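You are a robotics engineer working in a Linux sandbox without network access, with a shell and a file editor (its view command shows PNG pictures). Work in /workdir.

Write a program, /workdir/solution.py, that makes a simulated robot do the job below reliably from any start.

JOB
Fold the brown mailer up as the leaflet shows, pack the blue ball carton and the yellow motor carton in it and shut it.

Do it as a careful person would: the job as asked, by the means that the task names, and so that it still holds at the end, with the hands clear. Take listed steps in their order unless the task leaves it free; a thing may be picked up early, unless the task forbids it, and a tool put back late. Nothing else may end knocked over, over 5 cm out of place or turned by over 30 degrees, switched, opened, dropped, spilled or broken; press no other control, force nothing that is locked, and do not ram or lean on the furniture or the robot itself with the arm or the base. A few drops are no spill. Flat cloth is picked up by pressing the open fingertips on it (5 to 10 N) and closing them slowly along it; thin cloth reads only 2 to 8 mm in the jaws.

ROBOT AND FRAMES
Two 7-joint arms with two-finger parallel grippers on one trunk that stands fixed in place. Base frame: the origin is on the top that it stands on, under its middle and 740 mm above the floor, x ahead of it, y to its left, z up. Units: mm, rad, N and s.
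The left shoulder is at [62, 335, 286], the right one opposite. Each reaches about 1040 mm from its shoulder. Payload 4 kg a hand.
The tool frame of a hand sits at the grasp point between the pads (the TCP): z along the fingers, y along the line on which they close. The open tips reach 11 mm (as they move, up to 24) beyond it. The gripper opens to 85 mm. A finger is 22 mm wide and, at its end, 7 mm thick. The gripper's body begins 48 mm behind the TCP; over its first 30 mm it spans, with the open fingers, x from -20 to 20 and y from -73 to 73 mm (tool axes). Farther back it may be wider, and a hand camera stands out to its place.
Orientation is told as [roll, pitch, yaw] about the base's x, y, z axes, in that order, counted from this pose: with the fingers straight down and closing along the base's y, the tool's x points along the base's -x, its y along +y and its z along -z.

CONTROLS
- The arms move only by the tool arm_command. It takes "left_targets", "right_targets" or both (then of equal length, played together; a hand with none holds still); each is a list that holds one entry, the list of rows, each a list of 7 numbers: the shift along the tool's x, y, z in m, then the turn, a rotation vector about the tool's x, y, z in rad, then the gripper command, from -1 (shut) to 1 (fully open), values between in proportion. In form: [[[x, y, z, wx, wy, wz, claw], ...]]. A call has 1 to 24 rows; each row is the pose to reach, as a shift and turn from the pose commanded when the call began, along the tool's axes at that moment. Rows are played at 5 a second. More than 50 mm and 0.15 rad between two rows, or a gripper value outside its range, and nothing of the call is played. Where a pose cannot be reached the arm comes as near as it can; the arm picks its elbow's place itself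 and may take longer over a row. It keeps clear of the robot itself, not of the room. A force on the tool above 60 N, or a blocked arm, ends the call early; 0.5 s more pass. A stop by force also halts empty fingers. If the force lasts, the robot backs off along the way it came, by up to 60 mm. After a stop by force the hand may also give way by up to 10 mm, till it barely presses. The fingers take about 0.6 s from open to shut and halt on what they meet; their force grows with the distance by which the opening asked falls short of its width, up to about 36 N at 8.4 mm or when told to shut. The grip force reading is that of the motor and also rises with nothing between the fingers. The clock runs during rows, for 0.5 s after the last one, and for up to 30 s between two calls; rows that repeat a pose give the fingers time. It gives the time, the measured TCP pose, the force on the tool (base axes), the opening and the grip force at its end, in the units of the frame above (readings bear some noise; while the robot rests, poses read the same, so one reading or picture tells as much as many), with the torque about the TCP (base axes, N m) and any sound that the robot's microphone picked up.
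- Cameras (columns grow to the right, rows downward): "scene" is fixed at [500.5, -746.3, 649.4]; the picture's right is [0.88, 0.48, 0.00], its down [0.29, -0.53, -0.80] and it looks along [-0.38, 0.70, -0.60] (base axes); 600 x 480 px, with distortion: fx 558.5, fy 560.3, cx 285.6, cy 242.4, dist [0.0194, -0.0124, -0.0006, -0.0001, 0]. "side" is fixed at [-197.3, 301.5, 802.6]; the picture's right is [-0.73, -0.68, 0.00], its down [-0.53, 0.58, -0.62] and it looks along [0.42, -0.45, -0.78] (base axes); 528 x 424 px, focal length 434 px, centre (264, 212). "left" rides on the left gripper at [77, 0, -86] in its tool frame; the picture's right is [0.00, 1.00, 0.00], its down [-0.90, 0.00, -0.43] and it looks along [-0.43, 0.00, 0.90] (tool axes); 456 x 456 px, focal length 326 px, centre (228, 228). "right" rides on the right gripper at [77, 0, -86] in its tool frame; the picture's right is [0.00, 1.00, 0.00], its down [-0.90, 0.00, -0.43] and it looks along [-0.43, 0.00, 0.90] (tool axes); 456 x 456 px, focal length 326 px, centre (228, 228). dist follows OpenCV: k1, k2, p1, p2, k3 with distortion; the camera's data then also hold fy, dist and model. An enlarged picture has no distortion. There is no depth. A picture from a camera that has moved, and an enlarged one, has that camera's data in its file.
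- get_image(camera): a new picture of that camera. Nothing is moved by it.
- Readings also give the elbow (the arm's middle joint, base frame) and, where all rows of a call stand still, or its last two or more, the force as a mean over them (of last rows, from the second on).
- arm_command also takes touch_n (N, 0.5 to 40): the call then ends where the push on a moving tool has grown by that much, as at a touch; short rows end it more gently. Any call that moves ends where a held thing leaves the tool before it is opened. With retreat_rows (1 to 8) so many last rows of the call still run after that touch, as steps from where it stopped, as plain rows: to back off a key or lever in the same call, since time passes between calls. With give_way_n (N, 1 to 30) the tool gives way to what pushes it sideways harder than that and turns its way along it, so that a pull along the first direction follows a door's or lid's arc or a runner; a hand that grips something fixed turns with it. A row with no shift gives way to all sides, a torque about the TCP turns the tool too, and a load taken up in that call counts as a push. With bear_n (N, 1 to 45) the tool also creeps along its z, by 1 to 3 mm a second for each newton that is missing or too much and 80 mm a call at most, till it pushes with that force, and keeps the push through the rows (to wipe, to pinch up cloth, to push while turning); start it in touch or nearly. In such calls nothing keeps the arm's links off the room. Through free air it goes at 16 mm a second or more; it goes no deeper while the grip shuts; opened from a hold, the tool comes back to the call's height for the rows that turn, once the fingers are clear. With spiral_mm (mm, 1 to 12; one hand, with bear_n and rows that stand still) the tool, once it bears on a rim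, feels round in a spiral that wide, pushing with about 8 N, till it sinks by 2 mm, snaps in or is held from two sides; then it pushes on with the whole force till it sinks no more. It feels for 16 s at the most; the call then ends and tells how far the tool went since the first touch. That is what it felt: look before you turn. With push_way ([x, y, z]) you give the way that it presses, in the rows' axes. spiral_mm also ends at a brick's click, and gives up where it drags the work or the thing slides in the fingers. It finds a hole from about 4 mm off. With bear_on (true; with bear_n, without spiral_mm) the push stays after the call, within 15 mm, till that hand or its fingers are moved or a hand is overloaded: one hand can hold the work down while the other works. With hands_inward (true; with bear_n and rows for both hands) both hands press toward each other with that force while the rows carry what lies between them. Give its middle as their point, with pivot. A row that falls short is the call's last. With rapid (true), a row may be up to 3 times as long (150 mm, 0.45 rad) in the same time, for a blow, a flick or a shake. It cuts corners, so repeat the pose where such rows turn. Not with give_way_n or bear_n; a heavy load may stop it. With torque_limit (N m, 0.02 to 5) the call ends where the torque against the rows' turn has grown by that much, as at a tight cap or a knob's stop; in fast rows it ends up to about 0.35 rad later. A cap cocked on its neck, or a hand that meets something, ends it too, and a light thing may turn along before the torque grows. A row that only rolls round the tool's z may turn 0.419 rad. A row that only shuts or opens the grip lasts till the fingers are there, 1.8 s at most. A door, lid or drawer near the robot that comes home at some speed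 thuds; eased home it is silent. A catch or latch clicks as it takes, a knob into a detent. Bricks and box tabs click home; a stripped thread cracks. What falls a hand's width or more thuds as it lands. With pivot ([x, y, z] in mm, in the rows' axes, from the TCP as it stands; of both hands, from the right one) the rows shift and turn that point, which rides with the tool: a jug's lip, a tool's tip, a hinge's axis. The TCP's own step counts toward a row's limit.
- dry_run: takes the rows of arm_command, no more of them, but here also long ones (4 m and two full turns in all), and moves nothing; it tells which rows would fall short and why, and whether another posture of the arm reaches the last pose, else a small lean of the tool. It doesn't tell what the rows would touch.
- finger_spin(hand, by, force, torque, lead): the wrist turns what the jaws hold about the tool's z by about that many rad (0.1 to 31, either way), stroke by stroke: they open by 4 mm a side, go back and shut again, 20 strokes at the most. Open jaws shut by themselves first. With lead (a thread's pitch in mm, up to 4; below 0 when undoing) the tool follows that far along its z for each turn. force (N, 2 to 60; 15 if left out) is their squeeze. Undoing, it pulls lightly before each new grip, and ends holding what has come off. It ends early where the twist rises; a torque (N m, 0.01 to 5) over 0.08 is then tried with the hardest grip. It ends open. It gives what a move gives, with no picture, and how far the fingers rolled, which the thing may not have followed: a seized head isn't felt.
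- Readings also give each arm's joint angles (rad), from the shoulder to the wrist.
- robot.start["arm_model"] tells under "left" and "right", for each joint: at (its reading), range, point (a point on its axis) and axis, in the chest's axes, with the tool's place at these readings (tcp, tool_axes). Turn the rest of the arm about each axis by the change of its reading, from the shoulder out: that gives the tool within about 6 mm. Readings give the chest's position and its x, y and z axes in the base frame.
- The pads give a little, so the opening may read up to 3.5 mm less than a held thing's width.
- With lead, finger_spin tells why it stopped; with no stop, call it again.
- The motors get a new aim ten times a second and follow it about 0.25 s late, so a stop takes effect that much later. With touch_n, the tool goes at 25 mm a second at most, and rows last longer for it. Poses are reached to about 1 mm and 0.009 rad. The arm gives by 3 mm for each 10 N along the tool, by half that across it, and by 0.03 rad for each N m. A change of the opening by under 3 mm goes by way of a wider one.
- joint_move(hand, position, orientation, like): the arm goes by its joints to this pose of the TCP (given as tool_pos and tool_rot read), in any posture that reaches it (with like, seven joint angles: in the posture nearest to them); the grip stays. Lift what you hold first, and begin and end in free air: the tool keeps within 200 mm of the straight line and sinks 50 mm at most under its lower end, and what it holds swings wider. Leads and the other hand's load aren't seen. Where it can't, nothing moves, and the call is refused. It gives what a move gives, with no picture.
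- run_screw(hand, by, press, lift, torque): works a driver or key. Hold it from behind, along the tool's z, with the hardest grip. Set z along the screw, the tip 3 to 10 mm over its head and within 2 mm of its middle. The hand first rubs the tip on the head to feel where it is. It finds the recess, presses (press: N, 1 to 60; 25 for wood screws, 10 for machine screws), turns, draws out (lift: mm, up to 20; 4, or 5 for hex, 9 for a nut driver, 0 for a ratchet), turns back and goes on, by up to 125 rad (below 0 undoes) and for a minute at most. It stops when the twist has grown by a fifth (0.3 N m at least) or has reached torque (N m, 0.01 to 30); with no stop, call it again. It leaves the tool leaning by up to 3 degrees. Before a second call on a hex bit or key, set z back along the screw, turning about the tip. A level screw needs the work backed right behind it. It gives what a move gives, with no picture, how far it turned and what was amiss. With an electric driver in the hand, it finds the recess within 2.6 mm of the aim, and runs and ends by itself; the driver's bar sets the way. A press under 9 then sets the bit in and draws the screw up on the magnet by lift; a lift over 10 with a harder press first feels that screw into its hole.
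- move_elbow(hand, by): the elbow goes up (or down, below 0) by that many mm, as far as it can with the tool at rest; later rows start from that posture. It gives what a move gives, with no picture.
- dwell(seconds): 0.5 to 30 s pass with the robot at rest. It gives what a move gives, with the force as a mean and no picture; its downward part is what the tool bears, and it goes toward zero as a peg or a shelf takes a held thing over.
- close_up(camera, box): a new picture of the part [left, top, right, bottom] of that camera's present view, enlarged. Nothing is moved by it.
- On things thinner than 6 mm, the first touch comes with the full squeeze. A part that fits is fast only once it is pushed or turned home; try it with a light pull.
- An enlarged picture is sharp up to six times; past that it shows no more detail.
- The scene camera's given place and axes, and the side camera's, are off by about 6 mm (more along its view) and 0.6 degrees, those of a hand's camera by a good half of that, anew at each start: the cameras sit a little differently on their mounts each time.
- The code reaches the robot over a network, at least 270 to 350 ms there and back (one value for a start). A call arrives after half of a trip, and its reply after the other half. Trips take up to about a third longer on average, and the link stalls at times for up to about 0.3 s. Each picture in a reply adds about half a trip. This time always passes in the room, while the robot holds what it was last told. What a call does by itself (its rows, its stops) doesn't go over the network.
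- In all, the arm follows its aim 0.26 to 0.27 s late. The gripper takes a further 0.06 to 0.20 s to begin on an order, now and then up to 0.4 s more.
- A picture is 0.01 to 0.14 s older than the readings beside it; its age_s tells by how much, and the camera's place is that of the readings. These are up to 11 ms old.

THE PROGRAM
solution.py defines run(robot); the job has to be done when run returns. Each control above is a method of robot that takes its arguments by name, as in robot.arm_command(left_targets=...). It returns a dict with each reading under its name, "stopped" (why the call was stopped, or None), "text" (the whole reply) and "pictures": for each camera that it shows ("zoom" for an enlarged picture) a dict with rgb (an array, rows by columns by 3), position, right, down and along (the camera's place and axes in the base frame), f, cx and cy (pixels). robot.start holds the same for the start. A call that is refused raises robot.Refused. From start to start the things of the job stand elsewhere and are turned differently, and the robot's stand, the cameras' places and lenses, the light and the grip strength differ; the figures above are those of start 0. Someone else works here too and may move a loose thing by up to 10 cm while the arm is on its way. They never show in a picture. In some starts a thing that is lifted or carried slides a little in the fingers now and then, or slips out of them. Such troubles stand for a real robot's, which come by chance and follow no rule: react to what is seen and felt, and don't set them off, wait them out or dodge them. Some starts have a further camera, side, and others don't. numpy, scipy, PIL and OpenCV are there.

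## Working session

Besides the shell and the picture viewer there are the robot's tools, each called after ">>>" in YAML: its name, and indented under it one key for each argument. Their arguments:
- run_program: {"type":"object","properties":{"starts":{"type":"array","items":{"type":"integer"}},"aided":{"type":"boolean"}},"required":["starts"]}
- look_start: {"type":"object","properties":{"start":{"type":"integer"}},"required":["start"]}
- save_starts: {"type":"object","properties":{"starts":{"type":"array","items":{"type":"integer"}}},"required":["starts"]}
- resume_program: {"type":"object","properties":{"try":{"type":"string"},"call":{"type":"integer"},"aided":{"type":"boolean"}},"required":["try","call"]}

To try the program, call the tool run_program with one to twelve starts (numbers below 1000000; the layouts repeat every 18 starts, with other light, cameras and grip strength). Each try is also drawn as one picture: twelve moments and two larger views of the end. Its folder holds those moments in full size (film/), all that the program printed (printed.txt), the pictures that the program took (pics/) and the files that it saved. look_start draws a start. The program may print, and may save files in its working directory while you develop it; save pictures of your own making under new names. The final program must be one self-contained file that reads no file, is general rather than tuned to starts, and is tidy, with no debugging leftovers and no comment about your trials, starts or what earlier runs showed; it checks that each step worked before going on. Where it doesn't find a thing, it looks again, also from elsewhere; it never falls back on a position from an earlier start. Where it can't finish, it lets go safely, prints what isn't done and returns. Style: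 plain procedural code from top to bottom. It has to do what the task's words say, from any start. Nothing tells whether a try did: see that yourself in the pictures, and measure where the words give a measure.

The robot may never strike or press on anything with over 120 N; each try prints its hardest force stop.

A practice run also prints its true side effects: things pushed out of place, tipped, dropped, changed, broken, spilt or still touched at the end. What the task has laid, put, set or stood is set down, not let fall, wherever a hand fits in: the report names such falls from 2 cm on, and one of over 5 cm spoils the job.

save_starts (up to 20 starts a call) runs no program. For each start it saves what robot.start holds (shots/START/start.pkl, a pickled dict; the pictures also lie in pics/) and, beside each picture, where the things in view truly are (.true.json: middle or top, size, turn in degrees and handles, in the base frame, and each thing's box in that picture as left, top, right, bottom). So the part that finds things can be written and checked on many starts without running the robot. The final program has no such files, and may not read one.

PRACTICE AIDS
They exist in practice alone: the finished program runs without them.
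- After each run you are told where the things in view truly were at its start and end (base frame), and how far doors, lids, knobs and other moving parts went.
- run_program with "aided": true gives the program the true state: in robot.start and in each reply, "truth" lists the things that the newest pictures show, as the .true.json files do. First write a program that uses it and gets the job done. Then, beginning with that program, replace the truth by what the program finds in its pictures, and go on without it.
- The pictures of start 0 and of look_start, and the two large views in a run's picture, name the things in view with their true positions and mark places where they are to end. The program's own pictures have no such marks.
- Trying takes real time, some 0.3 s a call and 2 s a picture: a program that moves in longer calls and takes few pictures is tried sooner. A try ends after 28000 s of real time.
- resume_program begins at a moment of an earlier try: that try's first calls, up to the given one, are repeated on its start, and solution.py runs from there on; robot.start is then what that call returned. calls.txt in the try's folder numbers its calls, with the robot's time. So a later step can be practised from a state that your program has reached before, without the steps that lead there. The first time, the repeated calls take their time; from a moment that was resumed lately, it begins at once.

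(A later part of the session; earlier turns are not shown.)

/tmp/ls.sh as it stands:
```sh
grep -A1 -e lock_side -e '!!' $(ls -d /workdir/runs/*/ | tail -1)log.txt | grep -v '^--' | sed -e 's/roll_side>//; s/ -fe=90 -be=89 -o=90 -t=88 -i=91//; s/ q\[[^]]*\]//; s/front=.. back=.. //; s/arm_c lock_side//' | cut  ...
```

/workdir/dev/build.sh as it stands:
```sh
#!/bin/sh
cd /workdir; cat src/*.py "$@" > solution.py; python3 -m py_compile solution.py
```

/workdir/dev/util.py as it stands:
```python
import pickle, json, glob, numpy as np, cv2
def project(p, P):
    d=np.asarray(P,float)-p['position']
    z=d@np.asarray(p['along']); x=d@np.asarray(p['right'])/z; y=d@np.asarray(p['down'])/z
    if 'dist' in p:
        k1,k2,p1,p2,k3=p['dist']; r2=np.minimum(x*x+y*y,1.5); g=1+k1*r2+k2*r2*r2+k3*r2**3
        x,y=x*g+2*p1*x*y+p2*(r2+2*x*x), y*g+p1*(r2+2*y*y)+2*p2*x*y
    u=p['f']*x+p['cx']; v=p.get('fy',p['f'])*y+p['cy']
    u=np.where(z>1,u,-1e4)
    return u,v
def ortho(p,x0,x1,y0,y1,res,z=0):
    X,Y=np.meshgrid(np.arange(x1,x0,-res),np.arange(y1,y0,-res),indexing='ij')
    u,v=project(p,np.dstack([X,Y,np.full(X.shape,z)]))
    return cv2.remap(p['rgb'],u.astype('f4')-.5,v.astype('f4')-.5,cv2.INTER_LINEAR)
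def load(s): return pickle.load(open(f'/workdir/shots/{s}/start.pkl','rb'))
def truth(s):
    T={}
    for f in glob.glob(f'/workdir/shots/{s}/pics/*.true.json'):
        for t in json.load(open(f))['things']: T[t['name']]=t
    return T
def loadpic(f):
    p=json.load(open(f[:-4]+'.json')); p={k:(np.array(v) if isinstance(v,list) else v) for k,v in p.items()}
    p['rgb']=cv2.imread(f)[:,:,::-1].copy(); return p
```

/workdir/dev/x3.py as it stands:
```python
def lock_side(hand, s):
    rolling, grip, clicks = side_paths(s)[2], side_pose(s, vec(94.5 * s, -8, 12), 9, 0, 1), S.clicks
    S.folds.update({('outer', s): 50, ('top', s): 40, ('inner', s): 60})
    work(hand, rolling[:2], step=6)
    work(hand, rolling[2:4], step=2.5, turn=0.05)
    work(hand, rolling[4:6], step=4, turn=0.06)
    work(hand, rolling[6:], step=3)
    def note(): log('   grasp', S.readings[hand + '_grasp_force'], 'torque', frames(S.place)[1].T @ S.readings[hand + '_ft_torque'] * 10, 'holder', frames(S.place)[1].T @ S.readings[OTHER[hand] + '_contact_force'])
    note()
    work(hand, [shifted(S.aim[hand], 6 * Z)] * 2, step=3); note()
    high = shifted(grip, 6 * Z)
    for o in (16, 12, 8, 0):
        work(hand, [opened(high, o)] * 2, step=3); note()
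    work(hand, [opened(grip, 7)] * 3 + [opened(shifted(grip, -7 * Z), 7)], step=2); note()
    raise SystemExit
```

```bash
cd /workdir && sed -i 's/work(hand, \[shifted(S.aim\[hand\], 6 \* Z)\] \* 2, step=3)/glide(hand, [shifted(S.aim[hand], 6 * Z)] * 2, step=3)/' dev/x3.py && cat dev/x3.py && sh dev/build.sh dev/aid.py dev/resume.py dev/x3.py
```

```text
def lock_side(hand, s):
    rolling, grip, clicks = side_paths(s)[2], side_pose(s, vec(94.5 * s, -8, 12), 9, 0, 1), S.clicks
    S.folds.update({('outer', s): 50, ('top', s): 40, ('inner', s): 60})
    work(hand, rolling[:2], step=6)
    work(hand, rolling[2:4], step=2.5, turn=0.05)
    work(hand, rolling[4:6], step=4, turn=0.06)
    work(hand, rolling[6:], step=3)
    def note(): log('   grasp', S.readings[hand + '_grasp_force'], 'torque', frames(S.place)[1].T @ S.readings[hand + '_ft_torque'] * 10, 'holder', frames(S.place)[1].T @ S.readings[OTHER[hand] + '_contact_force'])
    note()
    glide(hand, [shifted(S.aim[hand], 6 * Z)] * 2, step=3); note()
    high = shifted(grip, 6 * Z)
    for o in (16, 12, 8, 0):
        work(hand, [opened(high, o)] * 2, step=3); note()
    work(hand, [opened(grip, 7)] * 3 + [opened(shifted(grip, -7 * Z), 7)], step=2); note()
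    raise SystemExit
```

>>> resume_program:
  try: "054_start1033"
  call: 274
  aided: true

```text
start 1033: the program ran to its end; ended at 647 s after 33 calls; force stops 0; side effects: spares mailer front is still touched; spares mailer right side is still touched; spares mailer right inner is still touched; picture: runs/058_start1033/film.png
truly, at the start (base frame, mm): brown mailer middle [265.0, 201.0, 2.0], turned 96.0 degrees; blue ball carton middle [171.0, 616.0, 13.0], turned 146.0 degrees; brown mailer inside top [261.0, 200.0, 3.0], turned 96.0 degrees; yellow motor carton middle [133.0, 549.0, 14.0], turned 155.0 degrees; brown mailer left front ear middle [360.0, 97.0, 2.0], turned to -0.0 degrees (shut 90.0, open 0.0); brown mailer left inner wall middle [286.0, 11.0, 2.0], turned to -0.0 degrees (shut 90.0, open 0.0); brown mailer left wall top middle [282.0, 44.0, 2.0], turned to -0.0 degrees (shut 90.0, open 0.0); brown mailer left outer wall middle [279.0, 78.0, 2.0], turned to 0.0 degrees (shut 90.0, open 0.0); order tray middle [152.0, 583.0, 5.0], turned 150.0 degrees; brown mailer left back ear middle [195.0, 79.0, 2.0], turned to 0.0 degrees (shut 90.0, open 0.0); brown mailer front wall middle [349.0, 210.0, 2.0], turned to -0.0 degrees (shut 90.0, open 0.0); brown mailer back wall middle [181.0, 192.0, 2.0], turned to -0.0 degrees (shut 90.0, open 0.0); brown mailer left lid wing middle [110.0, 79.0, 2.0], turned to 0.0 degrees (shut 90.0, open 0.0); brown mailer right front ear middle [336.0, 323.0, 2.0], turned to -0.0 degrees (shut 90.0, open 0.0); brown mailer lid middle [99.0, 183.0, 2.0], turned to -0.0 degrees (shut 90.0, open 0.0)
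truly, at the end (base frame, mm): brown mailer middle [312.0, -64.0, 2.0], turned 80.0 degrees; blue ball carton middle [171.0, 616.0, 13.0], turned 146.0 degrees; brown mailer inside top [308.0, -63.0, 3.0], turned 80.0 degrees; yellow motor carton middle [133.0, 549.0, 14.0], turned 155.0 degrees; brown mailer right inner wall middle [327.0, 22.0, 34.0], turned to 99.3 degrees (shut 90.0, open 0.0); brown mailer right outer wall middle [328.0, 28.0, 32.0], turned to 89.9 degrees (shut 90.0, open 0.0); brown mailer right front ear middle [357.0, 20.0, 31.0], turned to 89.5 degrees (shut 90.0, open 0.0); brown mailer right wall top middle [327.0, 25.0, 63.0], turned to 81.1 degrees (shut 90.0, open 0.0); brown mailer left front ear middle [327.0, -157.0, 31.0], turned to 89.5 degrees (shut 90.0, open 0.0); brown mailer left wall top middle [297.0, -153.0, 63.0], turned to 88.2 degrees (shut 90.0, open 0.0); brown mailer left inner wall middle [298.0, -149.0, 33.0], turned to 91.1 degrees (shut 90.0, open 0.0); brown mailer front wall middle [365.0, -73.0, 32.0], turned to 89.9 degrees (shut 90.0, open 0.0); brown mailer left outer wall middle [296.0, -156.0, 32.0], turned to 89.5 degrees (shut 90.0, open 0.0); brown mailer right lid wing middle [270.0, 50.0, 115.0], turned to 0.0 degrees (shut 90.0, open 0.0); brown mailer back wall middle [257.0, -54.0, 32.0], turned to 86.3 degrees (shut 90.0, open 0.0); brown mailer left lid wing middle [235.0, -156.0, 115.0], turned to 1.2 degrees (shut 90.0, open 0.0)
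truly, parts that move: brown mailer left front ear turns from 90 (shut) to 0 (open) degrees: -0 at the start, -0 to 89.5 on the way, 89.5 at the end; brown mailer left inner wall turns from 90 (shut) to 0 (open) degrees: -0 at the start, -0 to 91.1 on the way, 91.1 at the end; brown mailer left wall top turns from 90 (shut) to 0 (open) degrees: -0 at the start, -0 to 88.2 on the way, 88.2 at the end; brown mailer left outer wall turns from 90 (shut) to 0 (open) degrees: 0 at the start, 0 to 89.5 on the way, 89.5 at the end; brown mailer left back ear turns from 90 (shut) to 0 (open) degrees: 0 at the start, 0 to 89.4 on the way, 89.4 at the end; brown mailer front wall turns from 90 (shut) to 0 (open) degrees: -0 at the start, -0 to 90.2 on the way, 89.9 at the end; brown mailer back wall turns from 90 (shut) to 0 (open) degrees: -0 at the start, -0 to 86.3 on the way, 86.3 at the end; brown mailer left lid wing turns from 90 (shut) to 0 (open) degrees: 0 at the start, 0 to 1.2 on the way, 1.2 at the end
```

```bash
cd /workdir && sh /tmp/ls.sh; echo; sh -c 'grep -A1 -e lock_side runs/056*/log.txt | grep -v "^--" | sed -e "s/roll_side>//; s/ -fe=90 -be=89 -o=90 -t=88 -i=91//; s/ q\[[^]]*\]//; s/arm_c lock_side//" | cut -c1-200 | head -40'
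```

```text
#297 43/622  l tip[76 -9 62] F[ 1.1 -0.2  2.4] w56.7 +fe=90 +be=90 +o=90 +t=58 +i=10 @312,-63,80  
#298 47/625  l tip[86 -8 53] F[0.7 0.1 6.6] w20.4 +fe=90 +be=90 +o=90 +t=99 +i=14 @313,-62,80  
#299 51/627  l tip[76 -9 32] F[2.4 1.6 4.6] w38.6 +fe=90 +be=90 +o=90 +t=99 +i=35 @313,-63,80  
#300 56/630  l tip[ 83 -10  16] F[1.  0.8 8.2] w24.5 +fe=89 +be=89 +o=89 +t=96 +i=66 @313,-63,80  
   grasp 12.3 torque [ 1.1  3.4 -0.6] holder [-3.   0.7  0.6]
#301 59/632  l tip[ 85 -10  18] F[ 0.7 -0.8 -1. ] w23.8 +fe=89 +be=89 +o=89 +t=94 +i=68 @313,-62,80  
   grasp 11.7 torque [-0.5  0.7  0. ] holder [ 0.7 -0.5  0.3]
#302 61/634  l tip[ 88 -10  18] F[-3.3 -0.2  0.2] w19.0 +fe=89 +be=89 +o=89 +t=81 +i=87 @313,-61,80  
   grasp 8.2 torque [-1.   1.5  0.1] holder [2.8 0.7 0.4]
#303 63/636  l tip[ 89 -10  19] F[-1.1 -0.4  1.1] w16.3 +fe=89 +be=89 +o=89 +t=75 +i=97 @313,-62,80  
   grasp 11.6 torque [ 0.   1.5 -0.4] holder [2.8 0.3 0.7]
#304 65/637  l tip[90 -9 18] F[ 0.2 -0.6 -1.1] w9.0 +fe=90 +be=90 +o=90 +t=71 +i=109 @312,-63,80 stopped in row 2 (left hand): the held thing left the tool; the commanded pose is now the  
#305 66/638  l tip[91 -9 18] F[-0.2 -0.  -0.6] w9.0 +fe=90 +be=90 +o=90 +t=71 +i=109 @312,-63,80  
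   grasp 6.5 torque [-0.1 -0.   0. ] holder [ 0.7 -0.3  0.5]
#306 72/644  l tip[91 -9 18] F[0.5 0.6 0.3] w9.0 +fe=90 +be=90 +o=90 +t=71 +i=109 @312,-63,80  
   grasp 5.8 torque [-0.1  0.3  0. ] holder [ 1.   0.4 -0.2]
#307 76/647  l tip[90 -9 11] F[1.8 0.1 9.9] w9.0 +fe=90 +be=90 +o=90 +t=81 +i=99 @312,-64,80  ['heard: click, click']
   grasp 5.9 torque [ 0.3 -0.4 -0.1] holder [0.4 0.8 0.6]

#298 592/623 >lock_side l tip[74 -8 63] F[2.6 1.  3.4] w56.5 front=90 back=86 +fe=90 +be=89 +o=90 +t=58 +i=11 @311,-63,81  
#299 597/626 >lock_side l tip[85 -8 53] F[0.6 0.4 7.4] w20.3 front=90 back=86 +fe=90 +be=89 +o=90 +t=100 +i=13 @311,-63,81  
#300 602/629 >lock_side l tip[77 -8 31] F[3.6 0.3 1.1] w34.2 front=90 back=86 +fe=90 +be=89 +o=90 +t=98 +i=41 @311,-64,81  
#301 607/632 >lock_side l tip[83 -9 15] F[1.5 0.9 6.5] w24.9 front=90 back=86 +fe=89 +be=89 +o=89 +t=96 +i=65 @311,-64,81  
#302 610/634 >lock_side l tip[ 86 -10  16] F[ 0.1  0.3 11.1] w21.3 front=90 back=86 +fe=89 +be=89 +o=89 +t=86 +i=80 @312,-62,80  
#303 614/637 >lock_side l tip[ 87 -10  16] F[ 2.4  3.3 25. ] w17.1 front=90 back=86 +fe=89 +be=89 +o=89 +t=76 +i=95 @312,-63,80  
#304 616/638 >lock_side l tip[88 -9 14] F[-0.9  0.   0.3] w40.1 front=90 back=86 +fe=89 +be=89 +o=88 +t=78 +i=81 @312,-62,80  
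#305 620/641 >lock_side l tip[ 87 -11  82] F[-0.3 -0.6  0.4] w0.3 front=90 back=86 +fe=86 +be=89 +o=52 +t=57 +i=51 @312,-63,80  
#306 621/642 >lock_side l tip[ 87 -11  71] F[0.5 0.7 0.4] w0.3 front=90 back=86 +fe=86 +be=89 +o=51 +t=59 +i=53 @312,-63,80  
#307 623/644 >lock_side l tip[86 -9 65] F[-0.1  0.6  5.9] w0.3 front=90 back=86 +fe=86 +be=89 +o=51 +t=63 +i=56 @312,-63,80  
#308 626/647 >lock_side>press l tip[85 -9 64] F[-0.5  4.6 20.2] w0.3 front=90 back=86 +fe=86 +be=89 +o=53 +t=55 +i=64 @312,-63,80  
#309 628/648 >lock_side l tip[90 -9 67] F[0.  0.4 0.2] w0.3 front=90 back=86 +fe=86 +be=89 +o=51 +t=57 +i=59 @312,-63,80  
#310 630/649 >lock_side l tip[91 14 64] F[-1.2 -2.3  3.5] w0.3 front=90 back=86 +fe=86 +be=89 +o=51 +t=61 +i=58 @310,-63,81  
#311 632/651 >lock_side l tip[90 15 63] F[ 3.6  2.4 24.7] w0.3 front=90 back=86 lid=-2 +fe=86 +be=89 +o=52 +t=59 +i=60 @310,-63,81  
#312 636/653 >lock_side>press l tip[89 15 63] F[ 0.4  3.9 19.5] w0.3 front=90 back=86 lid=-2 +fe=86 +be=89 +o=53 +t=59 +i=60 @310,-63,81  
#313 638/654 >lock_side l tip[89 17 69] F[-0.1  0.9 -0.2] w0.3 front=90 back=86 lid=-2 +fe=86 +be=89 +o=52 +t=59 +i=54 @312,-63,81  
#314 640/656 >lock_side l tip[ 89 -27  64] F[-0.7  2.9  4.3] w0.3 front=90 back=86 +fe=86 +be=89 +o=53 +t=62 +i=56 @313,-63,80  
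#315 642/658 >lock_side l tip[ 89 -28  63] F[ 1.3  6.  21.1] w0.3 front=90 back=86 +fe=87 +be=89 +o=54 +t=58 +i=61 @313,-62,80  
#316 645/660 >lock_side>press l tip[ 88 -28  63] F[ 1.5  4.8 19.8] w0.3 front=90 back=86 +fe=87 +be=89 +o=54 +t=58 +i=61 @313,-62,79  
#317 647/661 >lock_side l tip[ 90 -28  67] F[-0.2  0.1 -0.2] w0.3 front=90 back=86 +fe=87 +be=89 +o=53 +t=58 +i=58 @311,-63,80  
!! back_off Failed('the tabs of a side wall did not click home')
#347 699/713 >lock_side l tip[77 -8 62] F[0.1 0.8 2.4] w59.3 front=90 back=86 +fe=90 +be=84 +o=90 +t=58 +i=46 @312,-63,80  
#348 704/717 >lock_side l tip[90 -9 53] F[7.8 1.8 8.9] w26.0 front=90 back=86 +fe=90 +be=84 +o=90 +t=95 +i=64 @312,-65,81  
#349 708/720 >lock_side l tip[83 -8 34] F[13.2  1.   7.2] w50.2 front=90 back=86 +fe=97 +be=84 +o=91 +t=83 +i=69 @311,-68,81  
#350 713/723 >lock_side l tip[86 -8 19] F[3.9 0.9 3.7] w58.4 front=90 back=86 +fe=90 +be=84 +o=90 +t=84 +i=74 @311,-65,81  
#351 732/739 >lock_side l tip[89 -9 19] F[0.1 0.3 3.7] w57.4 front=90 back=86 +fe=89 +be=84 +o=89 +t=86 +i=74 @312,-64,81  
#352 742/747 >lock_side l tip[88 -9 17] F[-0.8  2.8 13.7] w60.6 front=90 back=86 +fe=89 +be=84 +o=89 +t=88 +i=70 @312,-64,81  
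#353 750/753 >lock_side l tip[89 -9 19] F[-0.3 -0.7  2.7] w56.8 front=90 back=86 +fe=90 +be=84 +o=90 +t=88 +i=73 @312,-64,80  
#354 752/754 >lock_side l tip[88 -9 41] F[0.5 1.  5.8] w46.9 front=90 back=86 +fe=89 +be=84 +o=87 +t=76 +i=71 @313,-63,80 stopped in row 3 (left hand): the held thing left the tool; the commanded pose
#355 756/757 >lock_side l tip[89 -9 79] F[-0.2 -0.   0.1] w0.0 front=90 back=86 +fe=86 +be=84 +o=51 +t=57 +i=51 @313,-63,80  
#356 757/758 >lock_side l tip[89 -8 68] F[-0.2  1.1 -0.6] w0.0 front=90 back=86 +fe=86 +be=84 +o=51 +t=61 +i=54 @313,-63,80  
#357 759/760 >lock_side l tip[88 -9 64] F[-0.3  2.  10.8] w0.0 front=90 back=86 +fe=86 +be=84 +o=51 +t=62 +i=57 @313,-63,80  
#358 762/762 >lock_side>press l tip[88 -9 64] F[-1.   3.3 19.9] w0.0 front=90 back=86 +fe=86 +be=84 +o=52 +t=57 +i=62 @313,-63,80  
#359 764/764 >lock_side l tip[89 -8 68] F[-0.7 -0.1  0.9] w0.0 front=90 back=86 +fe=86 +be=84 +o=51 +t=58 +i=57 @313,-63,80  
#360 766/765 >lock_side l tip[89 16 64] F[ 0.2 -1.6  3.3] w0.0 front=90 back=86 lid=-2 +fe=86 +be=84 +o=51 +t=62 +i=57 @311,-63,81  
#361 768/766 >lock_side l tip[89 16 63] F[ 2.6  2.2 23. ] w0.0 front=90 back=86 lid=-2 +fe=86 +be=84 +o=52 +t=59 +i=60 @311,-63,81  
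#362 772/769 >lock_side>press l tip[89 16 63] F[ 1.5  1.5 20.6] w0.0 front=90 back=86 lid=-3 +fe=86 +be=84 +o=52 +t=59 +i=60 @311,-63,81  
#363 773/770 >lock_side l tip[90 17 69] F[ 0.3 -1.2  0.4] w0.0 front=90 back=86 lid=-2 +fe=86 +be=84 +o=52 +t=59 +i=54 @313,-63,80  
#364 776/772 >lock_side l tip[ 88 -25  64] F[-0.   3.6  6.9] w0.0 front=90 back=86 +fe=87 +be=84 +o=53 +t=62 +i=56 @315,-62,79  
#365 778/773 >lock_side l tip[ 87 -25  63] F[ 2.   5.9 23.8] w0.0 front=90 back=86 +fe=87 +be=84 +o=55 +t=56 +i=63 @315,-62,79  
```

```bash
cd /workdir && cat /tmp/cs.py; ls runs/054_start1033; sed -n '40,50p' runs/054_start1033/calls.txt | cut -c1-400; ls runs | tr '\n' ' '
```

```text
import sys,itertools
L=[l.split() for l in open(f'/workdir/runs/{sys.argv[1]}/calls.txt')]
out=[]
for k,g in itertools.groupby(L,lambda l:l[3]):
    g=list(g); c={'get_image':'I','arm_command':'a','joint_move':'J','dwell':'W','move_elbow':'E'}.get(k,k)
    out.append((f'[{g[0][0]}@{float(g[0][1]):.0f}]' if c in 'JW' else '')+c+(str(len(g)) if len(g)>1 else ''))
print(' '.join(out))
calls.txt
film
film.png
pics
printed.txt
solution.py
40 81.3 s get_image
41 84.2 s arm_command
42 86.5 s arm_command
43 88.6 s arm_command
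44 90.3 s arm_command
45 98.5 s joint_move
46 101.5 s arm_command
47 105.6 s arm_command
48 108.0 s arm_command
49 109.8 s arm_command
50 111.8 s arm_command
002_start15 003_start1 004_start1 005_start10 006_start10 007_start0 008_start1 009_start1 010_start1 011_start1 012_start1 013_start1 014_start15 015_start8 016_start8 017_start8 018_start8 019_start8 020_start8 021_start8 022_start8 023_start8 024_start8 025_start8 026_start8 027_start8 028_start8 029_start8 030_start8 031_start8 032_start8 033_start8 034_start0 034_start11 034_start2 034_start6 035_start0 035_start1 035_start2 035_start4 035_start6 035_start9 036_start0 036_start1 036_start16 036_start2 036_start4 036_start6 036_start8 036_start9 037_start0 037_start16 037_start2 037_start3 037_start4 037_start5 037_start6 037_start9 038_start11 038_start15 039_start22 039_start24 039_start25 039_start27 039_start28 039_start29 039_start30 039_start31 039_start32 039_start33 039_start35 040_start28 041_start36 041_start37 041_start38 041_start39 041_start41 041_start44 041_start46 041_start47 041_start48 041_start49 041_start51 041_start52 042_start55 042_start58 042_start60 042_start61 042_start62 042_start63 042_start65 042_start66 042_start67 042_start69 042_start70 042_start71 043_start58 044_start72 044_start74 044_start75 044_start76 044_start77 044_start78 044_start81 044_start82 044_start83 044_start85 044_start86 044_start87 045_start1009 045_start1012 045_start1014 045_start1015 045_start1016 045_start1017 045_start1019 045_start1020 045_start1021 045_start1023 045_start1024 045_start1025 046_start1015 046_start1016 046_start1020 046_start1023 047_start1020 048_start1020 049_start1020 050_start1023 051_start1023 052_start1023 053_start1015 053_start1016 053_start1019 053_start1023 054_start1026 054_start1027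 054_start1028 054_start1029 054_start1030 054_start1031 054_start1032 054_start1033 054_start1034 054_start1035 054_start1036 054_start1037 055_start1033 055_start1036 055_start1037 056_start1033 057_start1033 058_start1033 
```

```bash
cd /workdir && for r in 055_start1033 055_start1036 055_start1037; do echo $r; grep -e raise_front runs/$r/log.txt | sed -e 's/ q\[[^]]*\]//g; s/arm_c //' | cut -c1-210; done
```

```text
055_start1033
#41 91/87 raise_front>enter>approach r tip[ 3 26 17] F[-0.5 -0.2 -0.4] w80.0  @265,201,96  
#42 93/90 raise_front>bear_down>touch_card r tip[ 4 26  8] F[-0.6  0.2  0.8] w80.3  @265,201,96 stopped in row 8 (right hand): the force on the tool changed by as much as was asked; the  
#43 97/92 raise_front>bear_down>press r tip[ 5 26  7] F[-7.1  4.9 31.8] w85.5  @265,201,96  
#44 99/94 raise_front>press r tip[ 3 26  7] F[-5.3  2.  33. ] w85.2  @265,201,96  
#46 115/105 raise_front>enter>approach l tip[  29 -135    9] F[-0.3 -0.2  1.3] w0.0 HOLD r [ 3.6 25.2  6.5] F[-4.3  2.  34.8] w85.6  @265,201,96  
#47 122/110 raise_front l tip[  29 -125    1] F[  3.9 -11.1   0.3] w0.0 HOLD r [ 4.  25.7  6.4] F[-3.6  1.6 32. ] w87.1  @265,201,96  
#48 132/115 raise_front l tip[  29 -103   47] F[  2.6 -10.6   5.7] w0.0 HOLD r [ 4.6 25.3  6. ] F[-3.5  3.4 32. ] w86.3 front=49 @263,201,96  
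#49 135/117 raise_front l tip[ 29 -89  57] F[ 1.7 -6.   3.8] w0.0 HOLD r [ 4.6 25.3  6. ] F[-2.8  3.7 32.7] w86.3 front=64 @263,201,96  
#50 142/122 raise_front l tip[  29 -111    9] F[-0.5  0.1  0. ] w0.0 HOLD r [ 4.6 25.3  6. ] F[-3.7  2.8 32.1] w86.3 front=30 @263,201,96  
#51 148/126 raise_front l tip[ 29 -25  29] F[-1.4 -3.2  9.2] w0.0 HOLD r [ 4.7 25.2  6. ] F[-3.8  3.  32.1] w86.3 front=139 +fe=-7 -fe=-7 @263,201,96  
#52 154/131 dwell raise_front>wait HOLD r [ 4.7 25.2  6. ] F[-3.4  2.7 32.9] w86.3 front=141 +fe=-12 -fe=-12 @263,201,96  
#53 159/134 raise_front l tip[  30 -108   43] F[ 0.3  0.2 -0.1] w0.0 HOLD r [ 4.7 25.2  6. ] F[-3.5  3.1 32.6] w86.3 front=81 @263,202,96  
#54 163/136 raise_front>rise l tip[  31 -107  282] F[0.1 0.5 0.2] w0.0 HOLD r [ 4.7 25.2  6. ] F[-3.6  1.8 32.5] w86.3 front=81 @263,202,96  
#55 164/138 raise_front>let_go r tip[ 0 24 18] F[0.6 0.2 2. ] w83.1 front=81 @263,200,96 stopped in row 3 (right hand): the held thing left the tool; the commanded pose is now the 
#56 165/139 raise_front>let_go r tip[ 2 24 54] F[-1.1  0.  -0.4] w80.4 front=81 @263,200,96  
#57 167/141 raise_front>let_go>rise r tip[  4  21 287] F[ 0.4 -0.9 -1.2] w80.4 front=81 @263,200,96  
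== raise_front rt=172 front=81 @263,200,96
055_start1036
#43 101/100 raise_front>enter>approach r tip[ 7 28 18] F[-0.5 -0.3  0.3] w80.2  @275,163,73  
#44 103/102 raise_front>bear_down>touch_card r tip[ 6 27  8] F[-0.4 -0.   0.9] w80.7  @275,163,73 stopped in row 8 (right hand): the force on the tool changed by as much as was asked; the  
#45 106/105 raise_front>bear_down>press r tip[ 7 27  7] F[-5.3  0.1 31.2] w83.4  @275,163,73  
#46 109/106 raise_front>press r tip[ 6 27  7] F[-2.9 -1.3 33.1] w83.9  @275,163,73  
#48 121/113 raise_front>enter>approach l tip[  29 -136   10] F[0.1 0.3 0.6] w0.0 HOLD r [ 6.3 26.9  6.6] F[-4.8 -1.4 33.9] w83.9  @275,163,73  
#49 127/116 raise_front l tip[  29 -125    1] F[ 0.7 -9.8  0.7] w0.0 HOLD r [ 6.4 27.1  6.6] F[-3.9 -1.6 33. ] w84.1  @275,163,73  
#50 136/122 raise_front l tip[  30 -106   46] F[ 2.2 -9.9  5.1] w0.0 HOLD r [ 6.7 25.9  6.4] F[-4.2  0.7 32.8] w84.1 front=46 @272,165,73  
#51 139/124 raise_front l tip[ 30 -91  56] F[ 1.9 -7.   6.1] w0.0 HOLD r [ 6.7 25.9  6.4] F[-4.8  1.1 32.8] w84.1 front=64 @272,165,73  
#52 148/129 raise_front l tip[  30 -112    9] F[-0.7  0.6  0.6] w0.0 HOLD r [ 6.8 26.   6.4] F[-3.5  1.  32.3] w84.1 front=29 @272,165,73  
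#53 154/133 raise_front l tip[ 29 -26  28] F[-0.3 -2.9  8.6] w0.0 HOLD r [ 6.8 26.   6.4] F[-4.   0.5 32.5] w84.1 front=139 +fe=-7 -fe=-7 @272,165,73  
#54 160/138 dwell raise_front>wait HOLD r [ 6.8 26.   6.4] F[-3.6  0.7 32.4] w84.1 front=140 +fe=-12 -fe=-12 @272,165,73  
#55 165/141 raise_front l tip[  30 -110   44] F[-0.1 -0.   0. ] w0.0 HOLD r [ 6.8 26.   6.4] F[-4.  -0.2 32.8] w84.1 front=81 @272,165,73  
#56 169/144 raise_front>rise l tip[  30 -109  281] F[-0.5  0.2 -0.2] w0.0 HOLD r [ 6.9 26.   6.4] F[-4.   1.1 32.6] w84.1 front=81 @272,165,73  
#57 171/145 raise_front>let_go r tip[ 3 23 15] F[ 0.8 -0.3  1. ] w79.2 front=81 @272,163,73 stopped in row 3 (right hand): the held thing left the tool; the commanded pose is now the 
#58 172/146 raise_front>let_go r tip[ 6 25 55] F[ 0.4  0.4 -0.4] w80.4 front=81 @272,163,73  
#59 174/149 raise_front>let_go>rise r tip[  5  23 288] F[-0.2  0.3 -0.9] w80.4 front=81 @272,163,73  
== raise_front rt=178 front=81 @272,163,73
055_start1037
#57 136/134 raise_front>enter>approach l tip[ 6 24 18] F[0.4 0.2 0.2] w80.1  @-37,-181,-91  
#58 138/136 raise_front>bear_down>touch_card l tip[ 5 27  8] F[ 0.2  1.3 -0.1] w80.8  @-37,-181,-91 stopped in row 8 (left hand): the force on the tool changed by as much as was asked; the c 
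#59 141/139 raise_front>bear_down>press l tip[ 6 26  7] F[-6.1 -1.3 31.9] w86.5  @-37,-181,-91  
#60 143/140 raise_front>press l tip[ 5 26  6] F[-2.8 -1.4 32.7] w85.9  @-37,-181,-91  
#65 185/167 raise_front>enter>approach r tip[ -27 -135    8] F[-0.   0.1  0.6] w0.0 HOLD l [ 5.2 26.2  6.4] F[-4.6 -1.6 33.1] w85.9  @-37,-181,-91  
#66 191/170 raise_front r tip[ -31 -124   -1] F[  1.9 -12.3   0. ] w0.0 HOLD l [ 4.7 27.4  6.5] F[-4.2  1.  33.1] w86.9  @-35,-181,-92  
#67 202/176 raise_front r tip[ -31 -102   46] F[ 0.6 -9.5  4.7] w0.0 HOLD l [ 4.8 27.1  6.5] F[-4.3  1.3 33.1] w86.9 front=51 @-34,-181,-92  
#68 205/178 raise_front r tip[-31 -88  55] F[ 0.8 -6.   4.5] w0.0 HOLD l [ 4.8 27.1  6.5] F[-4.   2.2 32.8] w86.9 front=67 @-34,-181,-92  
#69 213/183 raise_front r tip[ -34 -109    9] F[0.8 0.4 0.5] w0.0 HOLD l [ 4.9 27.   6.5] F[-5.1  1.2 33.1] w86.9 front=32 @-34,-181,-92  
#70 221/187 raise_front r tip[-34 -23  28] F[ 1.8 -6.6  9. ] w0.0 HOLD l [ 4.9 27.1  6.5] F[-4.9  2.  32. ] w86.9 front=140 +fe=-10 -fe=-10 @-34,-181,-92  
#71 228/192 dwell raise_front>wait HOLD l [ 4.9 27.1  6.5] F[-4.6  1.2 32.3] w86.9 front=142 +fe=-15 -fe=-15 @-34,-181,-92  
#72 233/196 raise_front r tip[ -35 -107   43] F[-0.2  0.2 -0.2] w0.0 HOLD l [ 5.  27.1  6.5] F[-4.6  1.3 33.1] w86.9 front=82 @-34,-181,-92  
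#73 237/198 raise_front>rise r tip[ -34 -107  281] F[-0.7 -0.9  0.5] w0.0 HOLD l [ 5.  27.1  6.5] F[-4.4  1.2 32.5] w86.9 front=82 @-34,-181,-92  
#74 239/199 raise_front>let_go l tip[ 1 26 18] F[1.7 0.3 1.3] w83.5 front=82 @-35,-180,-92 stopped in row 3 (left hand): the held thing left the tool; the commanded pose is now the  
#75 240/201 raise_front>let_go l tip[ 4 25 53] F[-0.1  0.5  1. ] w80.5 front=82 @-35,-180,-92  
#76 242/203 raise_front>let_go>rise l tip[  6  22 266] F[ 1.3  0.5 -0.7] w80.5 front=82 @-35,-180,-92  ['left hand out of reach, approached as far as the arm can: row 6 (row 6: the arm would meet the other arm;
== raise_front rt=246 front=82 @-35,-180,-92
```

```bash
cd /workdir && for n in 1026 1027 1029 1033 1034 1036 1037; do echo "== $n"; cut -c1-600 runs/054_start$n/printed.txt; done; python3 /tmp/cs.py 054_start1034; cat dev/t3.py | head -60; cat dev/two.py
```

```text
== 1026
The right hand could not back off: the carton has slipped out of the fingers
Trying again, since the yellow carton is not in the fingers.
The mailer is folded, packed and shut.
== 1027
Trying again, since the card is not between the fingers.
The mailer is folded, packed and shut.
== 1029
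Trying again, since a fold has sprung back.
Trying again, since the carton has slipped out of the fingers.
The mailer is folded, packed and shut.
== 1033
Trying again, since the left hand did not get through (stopped in row 8 (right hand): the force on the tool passed its limit at 60 N (the readings are from after the stop); the commanded pose is now the measured one).
Trying again, since the tabs of a side wall did not click home.
Trying again, since the tabs of a side wall did not click home.
Trying again, since the tabs of a side wall did not click home.
Trying again, since the tabs of a side wall did not click home.
Stopped, since the tabs of a side wall did not click home. Not done: locking the other side wall, packing the blue carton, packing the yellow carton, folding the first wing, folding the other wing, shutting the lid.
== 1034
Trying again, since the left arm was stopped on its way (stopped (left hand): the arm was blocked (forearm on something outside); the commanded pose is now the measured one).
The mailer is folded, packed and shut.
== 1036
Trying again, since the left hand did not get through (stopped in row 3 (right hand): the force on the tool passed its limit at 60 N (the readings are from after the stop); the commanded pose is now the measured one).
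The mailer is folded, packed and shut.
== 1037
Trying again, since the right hand did not get through (stopped in row 12 (left hand): the force on the tool passed its limit at 60 N (the readings are from after the stop); the commanded pose is now the measured one).
Trying again, since the left hand did not get through.
Trying again, since no hand reaches the flat blank.
Trying again, since no hand reaches the flat blank.
Stopped, since no hand reaches the flat blank. Not done: raising the front wall, raising the back wall, folding in the first two ears, folding in the other two ears, locking the first side wall, locking the other side wall, packing the blue carton, packing the yellow carton, folding the first wing, folding the other wing, shutting the lid.
I4 a [6@20]J a I a I a I a I a I a I3 [21@44]J2 a I a I a I a I a I a I3 [37@84]J2 I4 a4 [47@112]J a6 [54@140]W a5 I4 [64@165]J2 I3 a6 E I2 a3 [81@197]J2 I4 a4 [91@217]J a7 [99@243]W a4 I4 [108@260]J a10 [119@291]W a4 I4 [128@315]J I4 a5 I3 [141@333]J a3 [145@346]W a3 [149@358]W a2 I3 a E a E a E I3 a3 [167@390]J2 I4 a3 [176@407]J a3 [180@420]W a3 [184@432]W a2 I3 a2 E a E I3 a3 [201@466]J3 I4 a3 [211@486]J a6 [218@503]J a5 I3 a13 I3 [243@564]J a4 I3 a3 [254@589]J I4 a3 [262@603]J a5 I4 a13 I4 a3 I3 [295@662]J2 I [298@673]J2 a I a4 [306@691]J a4 I3 a4 I5 a [324@721]J I [326@725]J2 I5 [333@742]J I [335@749]J I3 a4 I3 a3 [349@778]J a I a4 [356@793]J2 a5 I3 a4 I3 a [374@826]J2 I4 a3 [383@848]J a4 [388@864]W a5 I4 [398@887]J2 I4 a5 I4 a3 [416@921]J I4 a3 [424@938]J a4 [429@954]W a5 I4 [439@979]J I4 a6 I4 a3 [457@1005]J I4 a3 [465@1016]J a4 [470@1035]W a3 [474@1045]J a17 [492@1079]W a5 I4 [502@1095]J2
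"""Offline dry run of the planning: true places stand in for vision."""
import sys,time,os; sys.path.insert(0,'/workdir/dev')
import fake
os.makedirs('/tmp/t3_'+sys.argv[1],exist_ok=True); os.chdir('/tmp/t3_'+sys.argv[1]); exec(open('/workdir/solution.py').read())
import util
def survey():
    S.place=true_place(); S.folds=dict(FLAT); ty=vec(*_T['blue ball carton']['centre'])
    for h in HANDS: pan(h)
    front={4:-45,6:-45,13:-45,11:180,15:180}.get(LAYOUT,0)
    off={0:362,1:380,2:363,3:375,4:330,5:365,6:373,7:355,8:360,9:320,10:405,11:130,12:360,13:350,14:365,15:130,16:420,17:410}[LAYOUT]
    w=heading(front+vec(0,90,180,270)); o=ty@w[1]+260
    S.edges=list(zip(w,[off,o,800-off,1260-o])); S.walls=S.edges[1:3]
    S.cartons={k:vec(*_T[n]['centre'][:2],_T[n]['yaw']) for k,n in _CN.items()}
    S.blocks={0:make_block(spots(grid((-65,65),(-85,85),[0]),(S.cartons['blue']+S.cartons['yellow'])/2),25)}
    if LAYOUT==11: S.blocks[1]=make_block(np.array([(290,150,0),(400,-265,0),(660,-330,0),(660,190,0)],float),270)
    elif LAYOUT==15: S.blocks[1]=make_block(np.array([(345,90,0),(345,-340,0),(660,-400,0),(660,150,0)],float),270)
    else: S.blocks[1]=make_block(spots(grid((-210,210),(0,250),[0]),vec(*(S.place[:2]+(off-S.place[:2]@w[0,:2]-450)*w[0,:2]),front+90)),270)
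    maps=pickle.load(open('/workdir/dev/maps.pkl','rb'))
    if LAYOUT in maps: S.edges,S.walls,S.blocks=maps[LAYOUT]
def look(unsure=(),quick=False): pass
def find_carton(name): return S.cartons[name]
def fit(views,kind,place,*a): return SimpleNamespace(share=1,place=place)
def check_carton(*a): pass
_press=press
def press(hand,force,*a,**k): _press(hand,force,*a,**k); S.clicks+=2*(force==20)
def views_of(p): return []
def match_mailer(v,u): return SimpleNamespace(folds=S.folds)
_sd=set_down
def set_down(name,pick,place,most): S.carrier,S.lifted,S.cartons[name]=None,None,place; rise(pick.hand)
_arr=arrange
def arrange(ways):
    a=S.place; p=_arr(ways); print(f'[{p.margin:.0f}'+(f' @{S.place[0]:.0f},{S.place[1]:.0f},{wrap(S.place[2]):.0f}' if a is not S.place else '')+']',end=''); return p
def report(tag): print(tag[:7],end=' ')
JOB=(('s',survey),)+JOB[1:]
for LAYOUT in map(int,sys.argv[1:]):
    _T.clear(); _N[1]=time.time(); print(LAYOUT,end=' '); f=fake.Fake(LAYOUT,globals()); run(f); print('   ',round(f.t),round(time.time()-_N[1]))
JOB = JOB[:2]
```

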